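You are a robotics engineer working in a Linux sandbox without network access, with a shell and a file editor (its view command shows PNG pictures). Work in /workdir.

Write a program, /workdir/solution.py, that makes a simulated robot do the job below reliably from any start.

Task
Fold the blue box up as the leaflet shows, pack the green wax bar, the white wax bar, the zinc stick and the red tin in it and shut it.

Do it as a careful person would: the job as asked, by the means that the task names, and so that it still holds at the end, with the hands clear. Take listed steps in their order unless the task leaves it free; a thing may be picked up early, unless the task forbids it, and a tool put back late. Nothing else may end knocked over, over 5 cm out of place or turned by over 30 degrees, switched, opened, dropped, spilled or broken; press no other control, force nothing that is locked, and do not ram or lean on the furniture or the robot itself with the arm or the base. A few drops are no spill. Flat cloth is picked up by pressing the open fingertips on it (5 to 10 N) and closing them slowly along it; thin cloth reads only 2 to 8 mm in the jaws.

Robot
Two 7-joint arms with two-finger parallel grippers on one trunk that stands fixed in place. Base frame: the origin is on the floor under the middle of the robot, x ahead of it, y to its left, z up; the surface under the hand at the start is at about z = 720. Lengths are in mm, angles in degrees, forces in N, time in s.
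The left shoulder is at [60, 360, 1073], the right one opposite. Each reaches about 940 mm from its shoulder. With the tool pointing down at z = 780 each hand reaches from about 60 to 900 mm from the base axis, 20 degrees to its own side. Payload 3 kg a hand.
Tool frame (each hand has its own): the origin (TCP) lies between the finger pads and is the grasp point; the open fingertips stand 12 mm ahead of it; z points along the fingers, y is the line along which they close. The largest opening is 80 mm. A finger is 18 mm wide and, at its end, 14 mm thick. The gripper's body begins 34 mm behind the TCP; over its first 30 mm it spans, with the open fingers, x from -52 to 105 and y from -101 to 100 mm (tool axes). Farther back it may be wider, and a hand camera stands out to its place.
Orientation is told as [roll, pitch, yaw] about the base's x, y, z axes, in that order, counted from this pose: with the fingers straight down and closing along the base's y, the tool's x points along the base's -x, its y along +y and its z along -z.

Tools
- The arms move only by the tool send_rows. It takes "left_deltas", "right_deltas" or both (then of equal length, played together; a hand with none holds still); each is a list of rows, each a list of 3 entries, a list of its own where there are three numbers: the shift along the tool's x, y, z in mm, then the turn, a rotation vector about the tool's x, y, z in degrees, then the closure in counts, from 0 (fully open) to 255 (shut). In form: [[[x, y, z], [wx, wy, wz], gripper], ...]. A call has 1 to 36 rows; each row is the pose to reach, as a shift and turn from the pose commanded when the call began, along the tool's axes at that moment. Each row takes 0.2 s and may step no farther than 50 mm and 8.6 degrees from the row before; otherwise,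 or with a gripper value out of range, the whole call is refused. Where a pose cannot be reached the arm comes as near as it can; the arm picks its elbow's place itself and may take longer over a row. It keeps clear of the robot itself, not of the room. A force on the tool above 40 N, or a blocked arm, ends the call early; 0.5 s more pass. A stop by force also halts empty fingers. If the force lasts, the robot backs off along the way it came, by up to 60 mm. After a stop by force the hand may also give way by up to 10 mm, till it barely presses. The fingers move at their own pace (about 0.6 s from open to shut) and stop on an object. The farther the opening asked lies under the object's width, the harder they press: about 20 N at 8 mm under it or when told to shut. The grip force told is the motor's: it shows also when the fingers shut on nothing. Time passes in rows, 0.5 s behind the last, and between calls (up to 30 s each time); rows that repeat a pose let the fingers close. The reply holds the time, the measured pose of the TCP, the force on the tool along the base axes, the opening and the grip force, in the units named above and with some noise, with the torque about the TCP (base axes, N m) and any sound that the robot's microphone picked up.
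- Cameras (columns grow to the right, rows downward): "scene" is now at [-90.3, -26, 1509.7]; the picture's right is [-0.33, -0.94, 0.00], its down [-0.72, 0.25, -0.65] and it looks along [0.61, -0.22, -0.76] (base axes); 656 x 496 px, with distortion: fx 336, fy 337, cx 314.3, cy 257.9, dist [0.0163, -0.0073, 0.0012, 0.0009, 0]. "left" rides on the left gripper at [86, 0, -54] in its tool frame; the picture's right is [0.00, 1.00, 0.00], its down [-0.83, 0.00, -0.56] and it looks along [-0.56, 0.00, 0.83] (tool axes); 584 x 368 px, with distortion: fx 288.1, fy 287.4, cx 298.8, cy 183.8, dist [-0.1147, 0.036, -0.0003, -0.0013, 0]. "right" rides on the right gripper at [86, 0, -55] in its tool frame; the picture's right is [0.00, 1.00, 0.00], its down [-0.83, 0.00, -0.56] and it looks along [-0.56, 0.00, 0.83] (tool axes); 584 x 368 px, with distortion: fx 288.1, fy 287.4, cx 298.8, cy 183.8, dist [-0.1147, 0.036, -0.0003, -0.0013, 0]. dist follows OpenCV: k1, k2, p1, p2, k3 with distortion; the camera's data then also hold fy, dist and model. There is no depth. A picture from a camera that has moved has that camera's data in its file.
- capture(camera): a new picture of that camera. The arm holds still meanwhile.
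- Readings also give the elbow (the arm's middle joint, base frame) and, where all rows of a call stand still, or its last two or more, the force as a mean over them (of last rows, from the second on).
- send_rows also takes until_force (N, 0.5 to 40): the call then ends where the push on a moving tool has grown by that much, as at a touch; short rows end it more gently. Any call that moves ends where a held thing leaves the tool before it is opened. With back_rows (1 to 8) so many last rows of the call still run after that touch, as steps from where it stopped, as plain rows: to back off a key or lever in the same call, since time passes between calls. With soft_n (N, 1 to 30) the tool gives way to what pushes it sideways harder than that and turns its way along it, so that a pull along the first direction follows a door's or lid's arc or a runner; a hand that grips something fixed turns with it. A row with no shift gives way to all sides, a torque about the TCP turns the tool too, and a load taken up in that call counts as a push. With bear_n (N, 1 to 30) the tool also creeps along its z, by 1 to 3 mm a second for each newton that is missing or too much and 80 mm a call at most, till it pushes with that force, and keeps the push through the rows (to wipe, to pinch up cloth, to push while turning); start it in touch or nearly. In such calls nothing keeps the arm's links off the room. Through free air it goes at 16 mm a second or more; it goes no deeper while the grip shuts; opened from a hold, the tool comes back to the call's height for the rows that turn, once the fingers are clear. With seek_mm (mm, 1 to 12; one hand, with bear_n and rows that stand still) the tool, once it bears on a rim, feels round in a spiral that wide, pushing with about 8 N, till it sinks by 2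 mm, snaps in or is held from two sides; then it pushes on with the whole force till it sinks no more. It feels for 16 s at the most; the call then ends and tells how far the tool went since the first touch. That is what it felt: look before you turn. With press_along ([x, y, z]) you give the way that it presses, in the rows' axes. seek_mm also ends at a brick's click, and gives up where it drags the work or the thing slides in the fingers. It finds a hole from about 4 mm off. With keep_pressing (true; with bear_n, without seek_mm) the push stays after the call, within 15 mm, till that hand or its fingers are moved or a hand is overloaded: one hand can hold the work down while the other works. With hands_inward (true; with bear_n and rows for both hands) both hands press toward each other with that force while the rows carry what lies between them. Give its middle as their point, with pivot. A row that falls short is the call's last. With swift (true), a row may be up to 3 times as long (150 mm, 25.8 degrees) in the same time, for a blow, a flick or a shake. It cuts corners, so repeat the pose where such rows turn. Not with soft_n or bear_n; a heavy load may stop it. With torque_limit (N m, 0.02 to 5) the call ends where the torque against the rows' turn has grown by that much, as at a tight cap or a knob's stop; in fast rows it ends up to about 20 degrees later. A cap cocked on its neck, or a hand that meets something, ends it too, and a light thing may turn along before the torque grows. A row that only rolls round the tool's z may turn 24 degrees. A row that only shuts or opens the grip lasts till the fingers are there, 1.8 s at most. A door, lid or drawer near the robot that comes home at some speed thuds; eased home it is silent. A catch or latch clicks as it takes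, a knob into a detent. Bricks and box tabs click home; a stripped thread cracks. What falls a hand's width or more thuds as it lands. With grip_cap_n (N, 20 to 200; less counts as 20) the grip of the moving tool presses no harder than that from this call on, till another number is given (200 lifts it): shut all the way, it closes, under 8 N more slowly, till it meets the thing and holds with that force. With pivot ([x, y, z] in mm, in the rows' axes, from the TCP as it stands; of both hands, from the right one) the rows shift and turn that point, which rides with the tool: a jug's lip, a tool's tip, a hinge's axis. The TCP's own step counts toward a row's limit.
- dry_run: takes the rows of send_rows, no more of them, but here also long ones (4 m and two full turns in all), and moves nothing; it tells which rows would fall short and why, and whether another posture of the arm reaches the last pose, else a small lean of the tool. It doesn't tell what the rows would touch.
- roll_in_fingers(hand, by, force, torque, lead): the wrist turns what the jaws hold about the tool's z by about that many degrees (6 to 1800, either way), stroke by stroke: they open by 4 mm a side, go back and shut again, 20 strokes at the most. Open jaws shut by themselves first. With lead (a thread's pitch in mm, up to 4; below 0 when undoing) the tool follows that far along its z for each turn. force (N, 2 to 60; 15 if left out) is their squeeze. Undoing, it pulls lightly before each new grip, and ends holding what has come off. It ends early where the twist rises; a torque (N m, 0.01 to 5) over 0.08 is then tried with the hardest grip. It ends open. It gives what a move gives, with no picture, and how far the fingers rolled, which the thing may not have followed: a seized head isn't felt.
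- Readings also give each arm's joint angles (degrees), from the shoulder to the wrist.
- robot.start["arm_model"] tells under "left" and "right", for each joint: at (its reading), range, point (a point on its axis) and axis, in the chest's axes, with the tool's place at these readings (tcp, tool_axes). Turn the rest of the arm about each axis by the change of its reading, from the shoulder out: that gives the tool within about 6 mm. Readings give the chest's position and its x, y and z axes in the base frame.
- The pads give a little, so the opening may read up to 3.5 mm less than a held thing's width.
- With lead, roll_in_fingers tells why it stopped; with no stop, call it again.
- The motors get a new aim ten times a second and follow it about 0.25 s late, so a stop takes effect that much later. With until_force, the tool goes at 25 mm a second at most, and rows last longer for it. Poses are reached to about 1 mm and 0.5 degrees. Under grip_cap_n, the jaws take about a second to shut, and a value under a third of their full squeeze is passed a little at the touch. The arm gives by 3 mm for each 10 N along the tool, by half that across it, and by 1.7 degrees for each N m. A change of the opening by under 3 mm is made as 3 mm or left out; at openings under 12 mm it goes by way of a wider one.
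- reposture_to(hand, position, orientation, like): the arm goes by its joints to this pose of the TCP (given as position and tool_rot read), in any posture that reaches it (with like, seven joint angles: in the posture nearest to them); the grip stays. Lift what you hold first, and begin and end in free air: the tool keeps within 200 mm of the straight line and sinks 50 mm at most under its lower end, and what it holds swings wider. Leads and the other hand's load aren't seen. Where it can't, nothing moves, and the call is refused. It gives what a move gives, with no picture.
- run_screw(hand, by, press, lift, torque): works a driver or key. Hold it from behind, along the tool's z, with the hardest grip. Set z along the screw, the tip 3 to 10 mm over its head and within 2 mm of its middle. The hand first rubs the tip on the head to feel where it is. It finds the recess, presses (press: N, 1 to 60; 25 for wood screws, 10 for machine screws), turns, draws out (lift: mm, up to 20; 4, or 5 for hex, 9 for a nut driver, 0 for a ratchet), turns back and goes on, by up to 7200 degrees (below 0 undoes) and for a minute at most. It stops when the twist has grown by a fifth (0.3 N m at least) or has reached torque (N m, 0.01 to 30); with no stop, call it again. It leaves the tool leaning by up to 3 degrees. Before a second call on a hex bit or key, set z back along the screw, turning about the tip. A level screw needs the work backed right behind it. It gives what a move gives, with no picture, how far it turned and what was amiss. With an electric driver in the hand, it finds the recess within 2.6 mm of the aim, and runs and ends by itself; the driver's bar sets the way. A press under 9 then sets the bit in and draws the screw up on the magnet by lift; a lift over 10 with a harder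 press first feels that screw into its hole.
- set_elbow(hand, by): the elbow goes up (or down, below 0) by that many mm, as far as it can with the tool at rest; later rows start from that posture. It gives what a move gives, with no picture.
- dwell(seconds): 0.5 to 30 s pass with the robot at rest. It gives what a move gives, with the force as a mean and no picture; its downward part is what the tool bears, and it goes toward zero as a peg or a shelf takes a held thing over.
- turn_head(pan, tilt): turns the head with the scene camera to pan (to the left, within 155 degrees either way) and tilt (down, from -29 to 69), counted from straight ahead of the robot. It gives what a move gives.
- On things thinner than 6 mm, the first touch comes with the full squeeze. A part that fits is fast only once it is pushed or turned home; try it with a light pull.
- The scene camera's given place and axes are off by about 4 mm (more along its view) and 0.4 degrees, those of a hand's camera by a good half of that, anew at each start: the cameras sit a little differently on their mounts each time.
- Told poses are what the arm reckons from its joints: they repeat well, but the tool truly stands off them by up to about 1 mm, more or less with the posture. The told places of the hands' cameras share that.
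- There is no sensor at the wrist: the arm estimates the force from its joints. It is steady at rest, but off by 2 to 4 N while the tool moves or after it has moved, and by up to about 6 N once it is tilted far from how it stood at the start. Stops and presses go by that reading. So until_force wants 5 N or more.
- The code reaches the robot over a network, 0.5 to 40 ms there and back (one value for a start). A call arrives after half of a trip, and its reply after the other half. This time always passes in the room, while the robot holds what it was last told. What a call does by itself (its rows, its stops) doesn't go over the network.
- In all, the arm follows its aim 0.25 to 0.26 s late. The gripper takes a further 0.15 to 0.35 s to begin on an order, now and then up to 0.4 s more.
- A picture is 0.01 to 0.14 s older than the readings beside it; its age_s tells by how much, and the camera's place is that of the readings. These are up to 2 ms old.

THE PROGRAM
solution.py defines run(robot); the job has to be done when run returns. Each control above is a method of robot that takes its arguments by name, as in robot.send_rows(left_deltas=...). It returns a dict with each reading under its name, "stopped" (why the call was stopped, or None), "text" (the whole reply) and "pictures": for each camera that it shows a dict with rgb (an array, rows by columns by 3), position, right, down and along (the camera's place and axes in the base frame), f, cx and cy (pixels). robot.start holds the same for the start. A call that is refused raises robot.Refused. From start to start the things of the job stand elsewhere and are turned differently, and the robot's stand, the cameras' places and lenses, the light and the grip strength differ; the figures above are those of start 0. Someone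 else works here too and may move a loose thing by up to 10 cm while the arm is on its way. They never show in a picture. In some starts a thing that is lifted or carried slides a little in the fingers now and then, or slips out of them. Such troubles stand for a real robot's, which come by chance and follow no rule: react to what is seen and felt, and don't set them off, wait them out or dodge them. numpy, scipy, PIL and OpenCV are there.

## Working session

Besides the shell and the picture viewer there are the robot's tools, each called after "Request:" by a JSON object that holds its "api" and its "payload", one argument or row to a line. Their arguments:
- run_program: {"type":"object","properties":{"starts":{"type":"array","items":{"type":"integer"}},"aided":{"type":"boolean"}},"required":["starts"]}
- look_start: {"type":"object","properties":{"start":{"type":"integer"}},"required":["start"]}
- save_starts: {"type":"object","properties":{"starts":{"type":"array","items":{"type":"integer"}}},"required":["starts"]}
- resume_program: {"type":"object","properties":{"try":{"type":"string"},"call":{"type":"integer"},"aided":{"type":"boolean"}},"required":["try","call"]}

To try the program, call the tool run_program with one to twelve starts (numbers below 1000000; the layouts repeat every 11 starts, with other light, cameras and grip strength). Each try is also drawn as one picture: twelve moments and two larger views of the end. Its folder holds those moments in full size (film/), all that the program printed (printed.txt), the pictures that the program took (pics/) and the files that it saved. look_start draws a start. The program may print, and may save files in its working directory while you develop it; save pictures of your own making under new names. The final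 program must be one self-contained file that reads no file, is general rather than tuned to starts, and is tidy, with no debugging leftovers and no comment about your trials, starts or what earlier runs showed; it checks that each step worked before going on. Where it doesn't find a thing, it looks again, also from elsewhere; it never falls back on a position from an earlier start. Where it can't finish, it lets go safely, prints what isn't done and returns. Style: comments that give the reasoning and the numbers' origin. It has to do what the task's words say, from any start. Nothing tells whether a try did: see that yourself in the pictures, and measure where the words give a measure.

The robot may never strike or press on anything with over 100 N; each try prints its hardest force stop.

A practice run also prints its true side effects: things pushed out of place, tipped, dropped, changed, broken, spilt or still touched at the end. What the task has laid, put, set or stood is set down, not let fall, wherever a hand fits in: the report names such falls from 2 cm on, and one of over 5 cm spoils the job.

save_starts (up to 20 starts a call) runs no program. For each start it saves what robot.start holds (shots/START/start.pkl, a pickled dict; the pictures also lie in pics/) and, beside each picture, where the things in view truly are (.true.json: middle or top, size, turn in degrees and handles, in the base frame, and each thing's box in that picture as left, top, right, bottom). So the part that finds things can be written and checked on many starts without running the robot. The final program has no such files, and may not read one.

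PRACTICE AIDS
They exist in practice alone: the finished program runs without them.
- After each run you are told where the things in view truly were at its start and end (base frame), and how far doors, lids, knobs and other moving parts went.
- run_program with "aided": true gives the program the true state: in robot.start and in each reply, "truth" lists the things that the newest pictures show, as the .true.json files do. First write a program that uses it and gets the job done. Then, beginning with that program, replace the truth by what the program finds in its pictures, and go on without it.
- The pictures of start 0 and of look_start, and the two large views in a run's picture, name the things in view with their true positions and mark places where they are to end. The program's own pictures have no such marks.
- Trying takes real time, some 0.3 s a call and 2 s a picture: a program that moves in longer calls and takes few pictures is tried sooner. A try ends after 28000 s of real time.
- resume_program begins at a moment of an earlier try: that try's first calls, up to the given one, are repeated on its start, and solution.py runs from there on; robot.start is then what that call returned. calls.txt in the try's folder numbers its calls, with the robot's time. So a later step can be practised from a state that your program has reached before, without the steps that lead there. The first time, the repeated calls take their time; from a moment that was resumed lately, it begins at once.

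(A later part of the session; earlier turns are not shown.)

Request:
{"api": "run_program", "payload": {
  "starts": [232,236,237,238,239,241]
}}

```text
start 232: the program ran to its end; ended at 1749 s after 920 calls; force stops 1, the hardest at 40 N; side effects: none; picture: runs/112_start232/film.png
truly, at the start (base frame, mm): blue box middle [540.0, -422.0, 721.0], turned -114.0 degrees; green wax bar middle [469.0, -183.0, 732.0], turned 96.0 degrees; blue box inside top [541.0, -422.0, 723.0], turned -114.0 degrees; white wax bar middle [499.0, -59.0, 732.0], turned -29.0 degrees; zinc stick middle [477.0, -639.0, 733.0], turned 130.0 degrees; red tin middle [586.0, -694.0, 731.0], turned -2.0 degrees; blue box right front ear middle [412.0, -486.0, 721.0], turned to 0.0 degrees (shut 90.0, open 0.0); blue box right side middle [494.0, -523.0, 721.0], turned to 0.0 degrees (shut 90.0, open 0.0); blue box front wall middle [458.0, -386.0, 721.0], turned to -0.0 degrees (shut 90.0, open 0.0); blue box wall top middle [438.0, -376.0, 721.0], turned to -0.0 degrees (shut 90.0, open 0.0); blue box inner wall middle [417.0, -367.0, 721.0], turned to 0.0 degrees (shut 90.0, open 0.0); blue box right back ear middle [575.0, -559.0, 721.0], turned to 0.0 degrees (shut 90.0, open 0.0); blue box back wall middle [621.0, -458.0, 721.0], turned to -0.0 degrees (shut 90.0, open 0.0); leaflet middle [766.0, -4.0, 853.0], turned -91.0 degrees; blue box right lid wing middle [658.0, -586.0, 721.0], turned to 0.0 degrees (shut 90.0, open 0.0); blue box left front ear middle [503.0, -284.0, 721.0], turned to 0.0 degrees (shut 90.0, open 0.0)
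truly, at the end (base frame, mm): blue box middle [526.0, -228.0, 721.0], turned -171.0 degrees; green wax bar middle [579.0, -210.0, 735.0], turned 99.0 degrees; blue box inside top [526.0, -230.0, 723.0], turned -171.0 degrees; white wax bar middle [470.0, -226.0, 735.0], turned -81.0 degrees; blue box lid middle [527.0, -235.0, 760.0], turned to 93.6 degrees (shut 90.0, open 0.0); blue box left back ear middle [605.0, -283.0, 741.0], turned to 89.2 degrees (shut 90.0, open 0.0); blue box back wall middle [537.0, -298.0, 741.0], turned to 86.8 degrees (shut 90.0, open 0.0); blue box left lid wing middle [612.0, -220.0, 746.0], turned to 95.1 degrees (shut 90.0, open 0.0); blue box left side middle [617.0, -214.0, 741.0], turned to 89.8 degrees (shut 90.0, open 0.0); blue box wall top middle [516.0, -163.0, 761.0], turned to 88.6 degrees (shut 90.0, open 0.0); blue box lid flap middle [517.0, -171.0, 745.0], turned to 85.7 degrees (shut 90.0, open 0.0); blue box inner wall middle [517.0, -167.0, 742.0], turned to 90.4 degrees (shut 90.0, open 0.0); blue box left front ear middle [583.0, -153.0, 741.0], turned to 89.5 degrees (shut 90.0, open 0.0); blue box right lid wing middle [441.0, -246.0, 746.0], turned to 90.0 degrees (shut 90.0, open 0.0); blue box front wall middle [516.0, -160.0, 741.0], turned to 89.2 degrees (shut 90.0, open 0.0); blue box right side middle [435.0, -242.0, 741.0], turned to 89.3 degrees (shut 90.0, open 0.0)
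truly, parts that move: blue box right front ear turns from 90 (shut) to 0 (open) degrees: 0 at the start, -27.8 to 150.7 on the way, 89.5 at the end; blue box right side turns from 90 (shut) to 0 (open) degrees: 0 at the start, 0 to 148 on the way, 89.3 at the end; blue box front wall turns from 90 (shut) to 0 (open) degrees: -0 at the start, -0.1 to 91.5 on the way, 89.2 at the end; blue box wall top turns from 90 (shut) to 0 (open) degrees: -0 at the start, -0 to 98.3 on the way, 88.6 at the end; blue box inner wall turns from 90 (shut) to 0 (open) degrees: 0 at the start, -0.1 to 109.6 on the way, 90.4 at the end; blue box right back ear turns from 90 (shut) to 0 (open) degrees: 0 at the start, -27.8 to 156.9 on the way, 89.2 at the end; blue box back wall turns from 90 (shut) to 0 (open) degrees: -0 at the start, -0.5 to 90.8 on the way, 86.8 at the end; blue box right lid wing turns from 90 (shut) to 0 (open) degrees: 0 at the start, 0 to 152.4 on the way, 90 at the end
Getting the green wax bar out of the way: the jaws did not get the green wax bar
Getting the white wax bar out of the way: stopped in row 8 (right hand): the held thing left the tool; the commanded pose is now the measured one
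Getting the white wax bar out of the way: stopped in row 7 (right hand): the held thing left the tool; the commanded pose is now the measured one
Getting the red tin out of the way: stopped in row 3 (right hand): the held thing left the tool; the commanded pose is now the measured one
Getting the red tin out of the way: stopped in row 32 (right hand): the held thing left the tool; the commanded pose is now the measured one
Getting the left side folded up: stopped in row 1 (right hand): the force on the tool passed its limit at 40 N (the readings are from after the stop); the commanded pose is now the measured one
Getting the green wax bar packed: stopped in row 5 (right hand): the held thing left the tool; the commanded pose is now the measured one
Getting the green wax bar packed: stopped in row 5 (right hand): the held thing left the tool; the commanded pose is now the measured one
The box is folded, packed and shut.

start 236: the program ran to its end; ended at 38 s after 22 calls; force stops 0; side effects: none; picture: runs/112_start236/film.png
truly, at the start (base frame, mm): blue box middle [623.0, -259.0, 721.0], turned -90.0 degrees; green wax bar middle [567.0, 66.0, 732.0], turned 90.0 degrees; blue box inside top [624.0, -259.0, 723.0], turned -90.0 degrees; white wax bar middle [502.0, -65.0, 732.0], turned 173.0 degrees; zinc stick middle [599.0, -562.0, 733.0], turned -116.0 degrees; red tin middle [683.0, -492.0, 731.0], turned -135.0 degrees; blue box left front ear middle [533.0, -148.0, 721.0], turned to 0.0 degrees (shut 90.0, open 0.0); blue box right front ear middle [533.0, -370.0, 721.0], turned to 0.0 degrees (shut 90.0, open 0.0); blue box left side middle [623.0, -148.0, 721.0], turned to 0.0 degrees (shut 90.0, open 0.0); blue box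 inner wall middle [489.0, -259.0, 721.0], turned to 0.0 degrees (shut 90.0, open 0.0); blue box wall top middle [511.0, -259.0, 721.0], turned to -0.0 degrees (shut 90.0, open 0.0); blue box front wall middle [534.0, -259.0, 721.0], turned to -0.0 degrees (shut 90.0, open 0.0); blue box right side middle [623.0, -370.0, 721.0], turned to 0.0 degrees (shut 90.0, open 0.0); leaflet middle [710.0, 154.0, 853.0], turned -79.0 degrees; blue box left back ear middle [711.0, -148.0, 721.0], turned to 0.0 degrees (shut 90.0, open 0.0); blue box right back ear middle [711.0, -370.0, 721.0], turned to 0.0 degrees (shut 90.0, open 0.0)
truly, at the end (base frame, mm): blue box middle [623.0, -259.0, 721.0], turned -90.0 degrees; green wax bar middle [567.0, 66.0, 732.0], turned 90.0 degrees; blue box inside top [624.0, -259.0, 723.0], turned -90.0 degrees; white wax bar middle [502.0, -65.0, 732.0], turned 173.0 degrees; zinc stick middle [599.0, -562.0, 733.0], turned -116.0 degrees; red tin middle [683.0, -492.0, 731.0], turned -135.0 degrees; leaflet middle [710.0, 154.0, 853.0], turned -79.0 degrees; blue box left front ear middle [533.0, -148.0, 721.0], turned to 0.0 degrees (shut 90.0, open 0.0); blue box left side middle [623.0, -148.0, 721.0], turned to 0.0 degrees (shut 90.0, open 0.0)
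truly, parts that move: blue box left front ear turns from 90 (shut) to 0 (open) degrees: 0 at the start, 0 to 0 on the way, 0 at the end; blue box right front ear turns from 90 (shut) to 0 (open) degrees: 0 at the start, 0 to 0 on the way, 0 at the end; blue box left side turns from 90 (shut) to 0 (open) degrees: 0 at the start, 0 to 0 on the way, 0 at the end; blue box inner wall turns from 90 (shut) to 0 (open) degrees: 0 at the start, 0 to 0 on the way, 0 at the end; blue box wall top turns from 90 (shut) to 0 (open) degrees: -0 at the start, -0 to -0 on the way, -0 at the end; blue box front wall turns from 90 (shut) to 0 (open) degrees: -0 at the start, -0 to -0 on the way, -0 at the end; blue box right side turns from 90 (shut) to 0 (open) degrees: 0 at the start, 0 to 0 on the way, 0 at the end; blue box left back ear turns from 90 (shut) to 0 (open) degrees: 0 at the start, 0 to 0 on the way, 0 at the end
Stopped: the green wax bar is nowhere to be seen. Not done: raise the sides; fold the front ears in; roll the front wall over; fold the back ears in; fold the wings, the flap and the back wall; pack the four things; shut the lid.

start 237: the program ran to its end; ended at 1285 s after 674 calls; force stops 0; side effects: none; picture: runs/112_start237/film.png
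truly, at the start (base frame, mm): blue box middle [588.0, -295.0, 721.0], turned -81.0 degrees; green wax bar middle [639.0, -18.0, 732.0], turned -118.0 degrees; blue box inside top [589.0, -295.0, 723.0], turned -81.0 degrees; white wax bar middle [547.0, -70.0, 732.0], turned -98.0 degrees; zinc stick middle [562.0, -560.0, 733.0], turned -168.0 degrees; red tin middle [759.0, -494.0, 731.0], turned -66.0 degrees; blue box right front ear middle [516.0, -419.0, 721.0], turned to 0.0 degrees (shut 90.0, open 0.0); blue box right side middle [605.0, -405.0, 721.0], turned to 0.0 degrees (shut 90.0, open 0.0); blue box inner wall middle [455.0, -316.0, 721.0], turned to -0.0 degrees (shut 90.0, open 0.0); blue box wall top middle [477.0, -313.0, 721.0], turned to -0.0 degrees (shut 90.0, open 0.0); blue box front wall middle [500.0, -309.0, 721.0], turned to -0.0 degrees (shut 90.0, open 0.0); blue box right back ear middle [692.0, -391.0, 721.0], turned to 0.0 degrees (shut 90.0, open 0.0); blue box left back ear middle [657.0, -172.0, 721.0], turned to 0.0 degrees (shut 90.0, open 0.0); blue box left side middle [570.0, -185.0, 721.0], turned to 0.0 degrees (shut 90.0, open 0.0); blue box left front ear middle [482.0, -200.0, 721.0], turned to 0.0 degrees (shut 90.0, open 0.0); blue box left lid wing middle [744.0, -167.0, 721.0], turned to 0.0 degrees (shut 90.0, open 0.0)
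truly, at the end (base frame, mm): blue box middle [557.0, -200.0, 721.0], turned -171.0 degrees; green wax bar middle [611.0, -181.0, 735.0], turned -81.0 degrees; blue box inside top [557.0, -202.0, 723.0], turned -171.0 degrees; white wax bar middle [502.0, -197.0, 735.0], turned -81.0 degrees; red tin middle [557.0, -189.0, 734.0], turned -39.0 degrees; blue box lid middle [558.0, -207.0, 760.0], turned to 93.4 degrees (shut 90.0, open 0.0); blue box left back ear middle [636.0, -254.0, 741.0], turned to 89.2 degrees (shut 90.0, open 0.0); blue box back wall middle [568.0, -269.0, 741.0], turned to 86.7 degrees (shut 90.0, open 0.0); blue box left lid wing middle [643.0, -191.0, 746.0], turned to 93.4 degrees (shut 90.0, open 0.0); blue box left side middle [648.0, -186.0, 741.0], turned to 89.6 degrees (shut 90.0, open 0.0); blue box wall top middle [547.0, -135.0, 761.0], turned to 88.1 degrees (shut 90.0, open 0.0); blue box lid flap middle [548.0, -143.0, 745.0], turned to 85.8 degrees (shut 90.0, open 0.0); blue box right back ear middle [499.0, -276.0, 741.0], turned to 89.2 degrees (shut 90.0, open 0.0); blue box inner wall middle [547.0, -139.0, 742.0], turned to 90.8 degrees (shut 90.0, open 0.0); blue box left front ear middle [613.0, -124.0, 741.0], turned to 89.5 degrees (shut 90.0, open 0.0); blue box right lid wing middle [471.0, -218.0, 746.0], turned to 88.2 degrees (shut 90.0, open 0.0)
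truly, parts that move: blue box right front ear turns from 90 (shut) to 0 (open) degrees: 0 at the start, -14.6 to 152.5 on the way, 89.5 at the end; blue box right side turns from 90 (shut) to 0 (open) degrees: 0 at the start, 0 to 143 on the way, 89 at the end; blue box inner wall turns from 90 (shut) to 0 (open) degrees: -0 at the start, -0 to 105.6 on the way, 90.8 at the end; blue box wall top turns from 90 (shut) to 0 (open) degrees: -0 at the start, -0 to 98 on the way, 88.1 at the end; blue box front wall turns from 90 (shut) to 0 (open) degrees: -0 at the start, -0.1 to 91.9 on the way, 89.2 at the end; blue box right back ear turns from 90 (shut) to 0 (open) degrees: 0 at the start, -14.9 to 158.6 on the way, 89.2 at the end; blue box left back ear turns from 90 (shut) to 0 (open) degrees: 0 at the start, -54.2 to 154.6 on the way, 89.2 at the end; blue box left side turns from 90 (shut) to 0 (open) degrees: 0 at the start, 0 to 155.2 on the way, 89.6 at the end
Getting the red tin out of the way: the jaws did not get the red tin
The box is folded, packed and shut.

start 238: the program ran to its end; ended at 1524 s after 783 calls; force stops 1, the hardest at 56 N; side effects: none; picture: runs/112_start238/film.png
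truly, at the start (base frame, mm): blue box middle [628.0, -283.0, 721.0], turned -91.0 degrees; green wax bar middle [508.0, -56.0, 732.0], turned -62.0 degrees; blue box inside top [629.0, -283.0, 723.0], turned -91.0 degrees; white wax bar middle [599.0, 6.0, 732.0], turned 4.0 degrees; zinc stick middle [561.0, -484.0, 733.0], turned 80.0 degrees; red tin middle [762.0, -463.0, 731.0], turned 30.0 degrees; blue box inner wall middle [494.0, -281.0, 721.0], turned to 0.0 degrees (shut 90.0, open 0.0); blue box wall top middle [516.0, -281.0, 721.0], turned to -0.0 degrees (shut 90.0, open 0.0); blue box right front ear middle [536.0, -393.0, 721.0], turned to 0.0 degrees (shut 90.0, open 0.0); blue box front wall middle [539.0, -282.0, 721.0], turned to -0.0 degrees (shut 90.0, open 0.0); blue box left side middle [630.0, -172.0, 721.0], turned to 0.0 degrees (shut 90.0, open 0.0); blue box left back ear middle [718.0, -174.0, 721.0], turned to 0.0 degrees (shut 90.0, open 0.0); blue box left front ear middle [540.0, -171.0, 721.0], turned to 0.0 degrees (shut 90.0, open 0.0); blue box right side middle [626.0, -394.0, 721.0], turned to 0.0 degrees (shut 90.0, open 0.0); leaflet middle [950.0, 95.0, 853.0], turned -95.0 degrees; blue box left lid wing middle [804.0, -185.0, 721.0], turned to 0.0 degrees (shut 90.0, open 0.0)
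truly, at the end (base frame, mm): blue box middle [553.0, -204.0, 721.0], turned -165.0 degrees; blue box inside top [554.0, -206.0, 723.0], turned -165.0 degrees; white wax bar middle [499.0, -208.0, 735.0], turned -75.0 degrees; red tin middle [552.0, -193.0, 734.0], turned 59.0 degrees; blue box lid middle [555.0, -211.0, 760.0], turned to 93.6 degrees (shut 90.0, open 0.0); blue box left back ear middle [637.0, -249.0, 741.0], turned to 90.9 degrees (shut 90.0, open 0.0); blue box back wall middle [571.0, -272.0, 741.0], turned to 87.0 degrees (shut 90.0, open 0.0); blue box left lid wing middle [637.0, -186.0, 745.0], turned to 94.7 degrees (shut 90.0, open 0.0); blue box left side middle [642.0, -180.0, 741.0], turned to 89.6 degrees (shut 90.0, open 0.0); blue box wall top middle [536.0, -140.0, 761.0], turned to 88.6 degrees (shut 90.0, open 0.0); blue box right back ear middle [503.0, -285.0, 741.0], turned to 90.7 degrees (shut 90.0, open 0.0); blue box lid flap middle [538.0, -148.0, 744.0], turned to 85.7 degrees (shut 90.0, open 0.0); blue box inner wall middle [537.0, -144.0, 742.0], turned to 90.4 degrees (shut 90.0, open 0.0); blue box left front ear middle [601.0, -123.0, 741.0], turned to 89.5 degrees (shut 90.0, open 0.0); blue box right lid wing middle [470.0, -231.0, 745.0], turned to 87.8 degrees (shut 90.0, open 0.0); blue box front wall middle [535.0, -137.0, 741.0], turned to 89.2 degrees (shut 90.0, open 0.0)
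truly, parts that move: blue box inner wall turns from 90 (shut) to 0 (open) degrees: 0 at the start, 0 to 103.8 on the way, 90.4 at the end; blue box wall top turns from 90 (shut) to 0 (open) degrees: -0 at the start, -0 to 98.4 on the way, 88.6 at the end; blue box right front ear turns from 90 (shut) to 0 (open) degrees: 0 at the start, -26.6 to 152.1 on the way, 89.5 at the end; blue box front wall turns from 90 (shut) to 0 (open) degrees: -0 at the start, -0.1 to 91.3 on the way, 89.2 at the end; blue box left side turns from 90 (shut) to 0 (open) degrees: 0 at the start, 0 to 150.5 on the way, 89.6 at the end; blue box left back ear turns from 90 (shut) to 0 (open) degrees: 0 at the start, -37.6 to 156.5 on the way, 90.9 at the end; blue box left front ear turns from 90 (shut) to 0 (open) degrees: 0 at the start, -37 to 149.9 on the way, 89.5 at the end; blue box right side turns from 90 (shut) to 0 (open) degrees: 0 at the start, 0 to 147.4 on the way, 89.1 at the end
Getting the right side folded up: stopped in row 7 (right hand): the force on the tool passed its limit at 56 N (the readings are from after the stop); the commanded pose is now the measured one
The box is folded, packed and shut.

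start 239: the program ran to its end; ended at 1232 s after 640 calls; force stops 0; side effects: none; picture: runs/112_start239/film.png
truly, at the start (base frame, mm): blue box middle [637.0, -303.0, 721.0], turned -91.0 degrees; green wax bar middle [463.0, -51.0, 732.0], turned 23.0 degrees; blue box inside top [639.0, -303.0, 723.0], turned -91.0 degrees; white wax bar middle [595.0, -18.0, 732.0], turned -58.0 degrees; zinc stick middle [639.0, -587.0, 733.0], turned 74.0 degrees; red tin middle [644.0, -488.0, 731.0], turned 134.0 degrees; blue box left front ear middle [550.0, -191.0, 721.0], turned to 0.0 degrees (shut 90.0, open 0.0); blue box left side middle [640.0, -192.0, 721.0], turned to 0.0 degrees (shut 90.0, open 0.0); blue box right front ear middle [545.0, -412.0, 721.0], turned to 0.0 degrees (shut 90.0, open 0.0); leaflet middle [820.0, 121.0, 853.0], turned -78.0 degrees; blue box inner wall middle [503.0, -301.0, 721.0], turned to 0.0 degrees (shut 90.0, open 0.0); blue box wall top middle [526.0, -301.0, 721.0], turned to -0.0 degrees (shut 90.0, open 0.0); blue box front wall middle [548.0, -301.0, 721.0], turned to -0.0 degrees (shut 90.0, open 0.0); blue box left back ear middle [728.0, -194.0, 721.0], turned to 0.0 degrees (shut 90.0, open 0.0); blue box right side middle [635.0, -414.0, 721.0], turned to 0.0 degrees (shut 90.0, open 0.0)
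truly, at the end (base frame, mm): blue box middle [534.0, -201.0, 721.0], turned -166.0 degrees; green wax bar middle [586.0, -177.0, 735.0], turned -75.0 degrees; blue box inside top [535.0, -203.0, 723.0], turned -166.0 degrees; white wax bar middle [479.0, -204.0, 735.0], turned -76.0 degrees; blue box lid middle [536.0, -208.0, 760.0], turned to 93.9 degrees (shut 90.0, open 0.0); blue box left back ear middle [618.0, -248.0, 741.0], turned to 89.2 degrees (shut 90.0, open 0.0); blue box back wall middle [551.0, -269.0, 741.0], turned to 86.8 degrees (shut 90.0, open 0.0); blue box left lid wing middle [619.0, -185.0, 745.0], turned to 94.3 degrees (shut 90.0, open 0.0); blue box left side middle [623.0, -179.0, 741.0], turned to 89.3 degrees (shut 90.0, open 0.0); blue box wall top middle [518.0, -137.0, 761.0], turned to 87.4 degrees (shut 90.0, open 0.0); blue box right back ear middle [483.0, -283.0, 741.0], turned to 89.2 degrees (shut 90.0, open 0.0); blue box lid flap middle [520.0, -145.0, 744.0], turned to 85.4 degrees (shut 90.0, open 0.0); blue box inner wall middle [519.0, -141.0, 742.0], turned to 91.5 degrees (shut 90.0, open 0.0); blue box left front ear middle [583.0, -121.0, 741.0], turned to 89.5 degrees (shut 90.0, open 0.0); blue box right lid wing middle [451.0, -228.0, 745.0], turned to 88.6 degrees (shut 90.0, open 0.0); blue box front wall middle [517.0, -134.0, 741.0], turned to 89.2 degrees (shut 90.0, open 0.0)
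truly, parts that move: blue box left front ear turns from 90 (shut) to 0 (open) degrees: 0 at the start, -47 to 151 on the way, 89.5 at the end; blue box left side turns from 90 (shut) to 0 (open) degrees: 0 at the start, 0 to 153.2 on the way, 89.3 at the end; blue box right front ear turns from 90 (shut) to 0 (open) degrees: 0 at the start, -19.7 to 151 on the way, 89.5 at the end; blue box inner wall turns from 90 (shut) to 0 (open) degrees: 0 at the start, 0 to 109.9 on the way, 91.5 at the end; blue box wall top turns from 90 (shut) to 0 (open) degrees: -0 at the start, -0 to 98.3 on the way, 87.4 at the end; blue box front wall turns from 90 (shut) to 0 (open) degrees: -0 at the start, -0.1 to 91.6 on the way, 89.2 at the end; blue box left back ear turns from 90 (shut) to 0 (open) degrees: 0 at the start, -47.5 to 156.6 on the way, 89.2 at the end; blue box right side turns from 90 (shut) to 0 (open) degrees: 0 at the start, 0 to 144.9 on the way, 89.1 at the end
The box is folded, packed and shut.

start 241: the program ran to its end; ended at 1207 s after 626 calls; force stops 0; side effects: none; picture: runs/112_start241/film.png
truly, at the start (base frame, mm): blue box middle [713.0, -192.0, 721.0], turned 91.0 degrees; green wax bar middle [488.0, 2.0, 732.0], turned 103.0 degrees; blue box inside top [711.0, -192.0, 723.0], turned 91.0 degrees; white wax bar middle [650.0, 38.0, 732.0], turned 30.0 degrees; zinc stick middle [650.0, -586.0, 733.0], turned 127.0 degrees; red tin middle [799.0, -470.0, 731.0], turned 125.0 degrees; blue box left lid wing middle [539.0, -295.0, 721.0], turned to 0.0 degrees (shut 90.0, open 0.0); blue box left back ear middle [626.0, -304.0, 721.0], turned to 0.0 degrees (shut 90.0, open 0.0); blue box left side middle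 [714.0, -303.0, 721.0], turned to 0.0 degrees (shut 90.0, open 0.0); blue box lid middle [541.0, -194.0, 721.0], turned to 0.0 degrees (shut 90.0, open 0.0); blue box right back ear middle [624.0, -82.0, 721.0], turned to 0.0 degrees (shut 90.0, open 0.0); blue box lid flap middle [461.0, -194.0, 721.0], turned to 0.0 degrees (shut 90.0, open 0.0); blue box right side middle [712.0, -81.0, 721.0], turned to 0.0 degrees (shut 90.0, open 0.0); blue box back wall middle [624.0, -193.0, 721.0], turned to -0.0 degrees (shut 90.0, open 0.0); blue box right lid wing middle [537.0, -92.0, 721.0], turned to 0.0 degrees (shut 90.0, open 0.0); blue box right front ear middle [802.0, -80.0, 721.0], turned to 0.0 degrees (shut 90.0, open 0.0)
truly, at the end (base frame, mm): blue box middle [554.0, -189.0, 721.0], turned -165.0 degrees; blue box inside top [555.0, -190.0, 723.0], turned -165.0 degrees; white wax bar middle [499.0, -192.0, 735.0], turned 105.0 degrees; blue box lid middle [556.0, -195.0, 759.0], turned to 94.2 degrees (shut 90.0, open 0.0); blue box left back ear middle [638.0, -235.0, 741.0], turned to 89.2 degrees (shut 90.0, open 0.0); blue box back wall middle [572.0, -256.0, 741.0], turned to 86.8 degrees (shut 90.0, open 0.0); blue box left lid wing middle [638.0, -171.0, 745.0], turned to 95.6 degrees (shut 90.0, open 0.0); blue box left side middle [643.0, -165.0, 741.0], turned to 89.6 degrees (shut 90.0, open 0.0); blue box wall top middle [537.0, -125.0, 761.0], turned to 88.1 degrees (shut 90.0, open 0.0); blue box right back ear middle [504.0, -270.0, 741.0], turned to 89.3 degrees (shut 90.0, open 0.0); blue box lid flap middle [540.0, -133.0, 743.0], turned to 85.1 degrees (shut 90.0, open 0.0); blue box inner wall middle [538.0, -128.0, 742.0], turned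 to 90.9 degrees (shut 90.0, open 0.0); blue box left front ear middle [603.0, -108.0, 741.0], turned to 89.5 degrees (shut 90.0, open 0.0); blue box right lid wing middle [471.0, -216.0, 745.0], turned to 90.0 degrees (shut 90.0, open 0.0); blue box front wall middle [537.0, -122.0, 741.0], turned to 89.2 degrees (shut 90.0, open 0.0); blue box right side middle [466.0, -212.0, 741.0], turned to 89.8 degrees (shut 90.0, open 0.0)
truly, parts that move: blue box left lid wing turns from 90 (shut) to 0 (open) degrees: 0 at the start, 0 to 161.3 on the way, 95.6 at the end; blue box left back ear turns from 90 (shut) to 0 (open) degrees: 0 at the start, -49.2 to 159.1 on the way, 89.2 at the end; blue box left side turns from 90 (shut) to 0 (open) degrees: 0 at the start, 0 to 153.8 on the way, 89.6 at the end; blue box lid turns from 90 (shut) to 0 (open) degrees: 0 at the start, -0.1 to 94.2 on the way, 94.2 at the end; blue box right back ear turns from 90 (shut) to 0 (open) degrees: 0 at the start, -31.3 to 157.2 on the way, 89.3 at the end; blue box lid flap turns from 90 (shut) to 0 (open) degrees: 0 at the start, 0 to 108.6 on the way, 85.1 at the end; blue box right side turns from 90 (shut) to 0 (open) degrees: 0 at the start, 0 to 148.9 on the way, 89.8 at the end; blue box back wall turns from 90 (shut) to 0 (open) degrees: -0 at the start, -0.5 to 90.8 on the way, 86.8 at the end
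The box is folded, packed and shut.
```

```bash
cd /workdir && ls runs | tail -20 && ls runs/112_start236 runs/112_start236/pics && cat runs/112_start236/printed.txt && cat runs/112_start236/calls.txt | head -40
```

```text
105_start205
105_start206
106_start200
106_start207
107_start207
108_start220
108_start222
108_start223
108_start224
108_start225
108_start229
109_start5
110_start5
111_start5
112_start232
112_start236
112_start237
112_start238
112_start239
112_start241
runs/112_start236:
calls.txt
film
film.png
pics
printed.txt
solution.py

runs/112_start236/pics:
000_left.json
000_left.png
000_right.json
000_right.png
000_scene.json
000_scene.png
005_scene.json
005_scene.png
008_right.json
008_right.png
010_right.json
010_right.png
013_right.json
013_right.png
015_scene.json
015_scene.png
017_scene.json
017_scene.png
019_right.json
019_right.png
022_right.json
022_right.png
024_right.json
024_right.png
026_right.json
026_right.png
Stopped: the green wax bar is nowhere to be seen. Not done: raise the sides; fold the front ears in; roll the front wall over; fold the back ears in; fold the wings, the flap and the back wall; pack the four things; shut the lid.
1 2.3 s reposture_to
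2 4.9 s reposture_to
3 7.4 s reposture_to
4 7.4 s capture
5 13.3 s reposture_to
6 13.3 s capture
7 17.7 s reposture_to
8 17.7 s capture
9 21.4 s reposture_to
10 21.4 s capture
11 26.1 s reposture_to
12 26.1 s capture
13 28.1 s reposture_to
14 28.1 s capture
15 30.8 s reposture_to
16 30.8 s capture
17 33.4 s reposture_to
18 33.4 s capture
19 35.8 s reposture_to
20 35.8 s capture
21 38.2 s reposture_to
22 38.2 s capture
```

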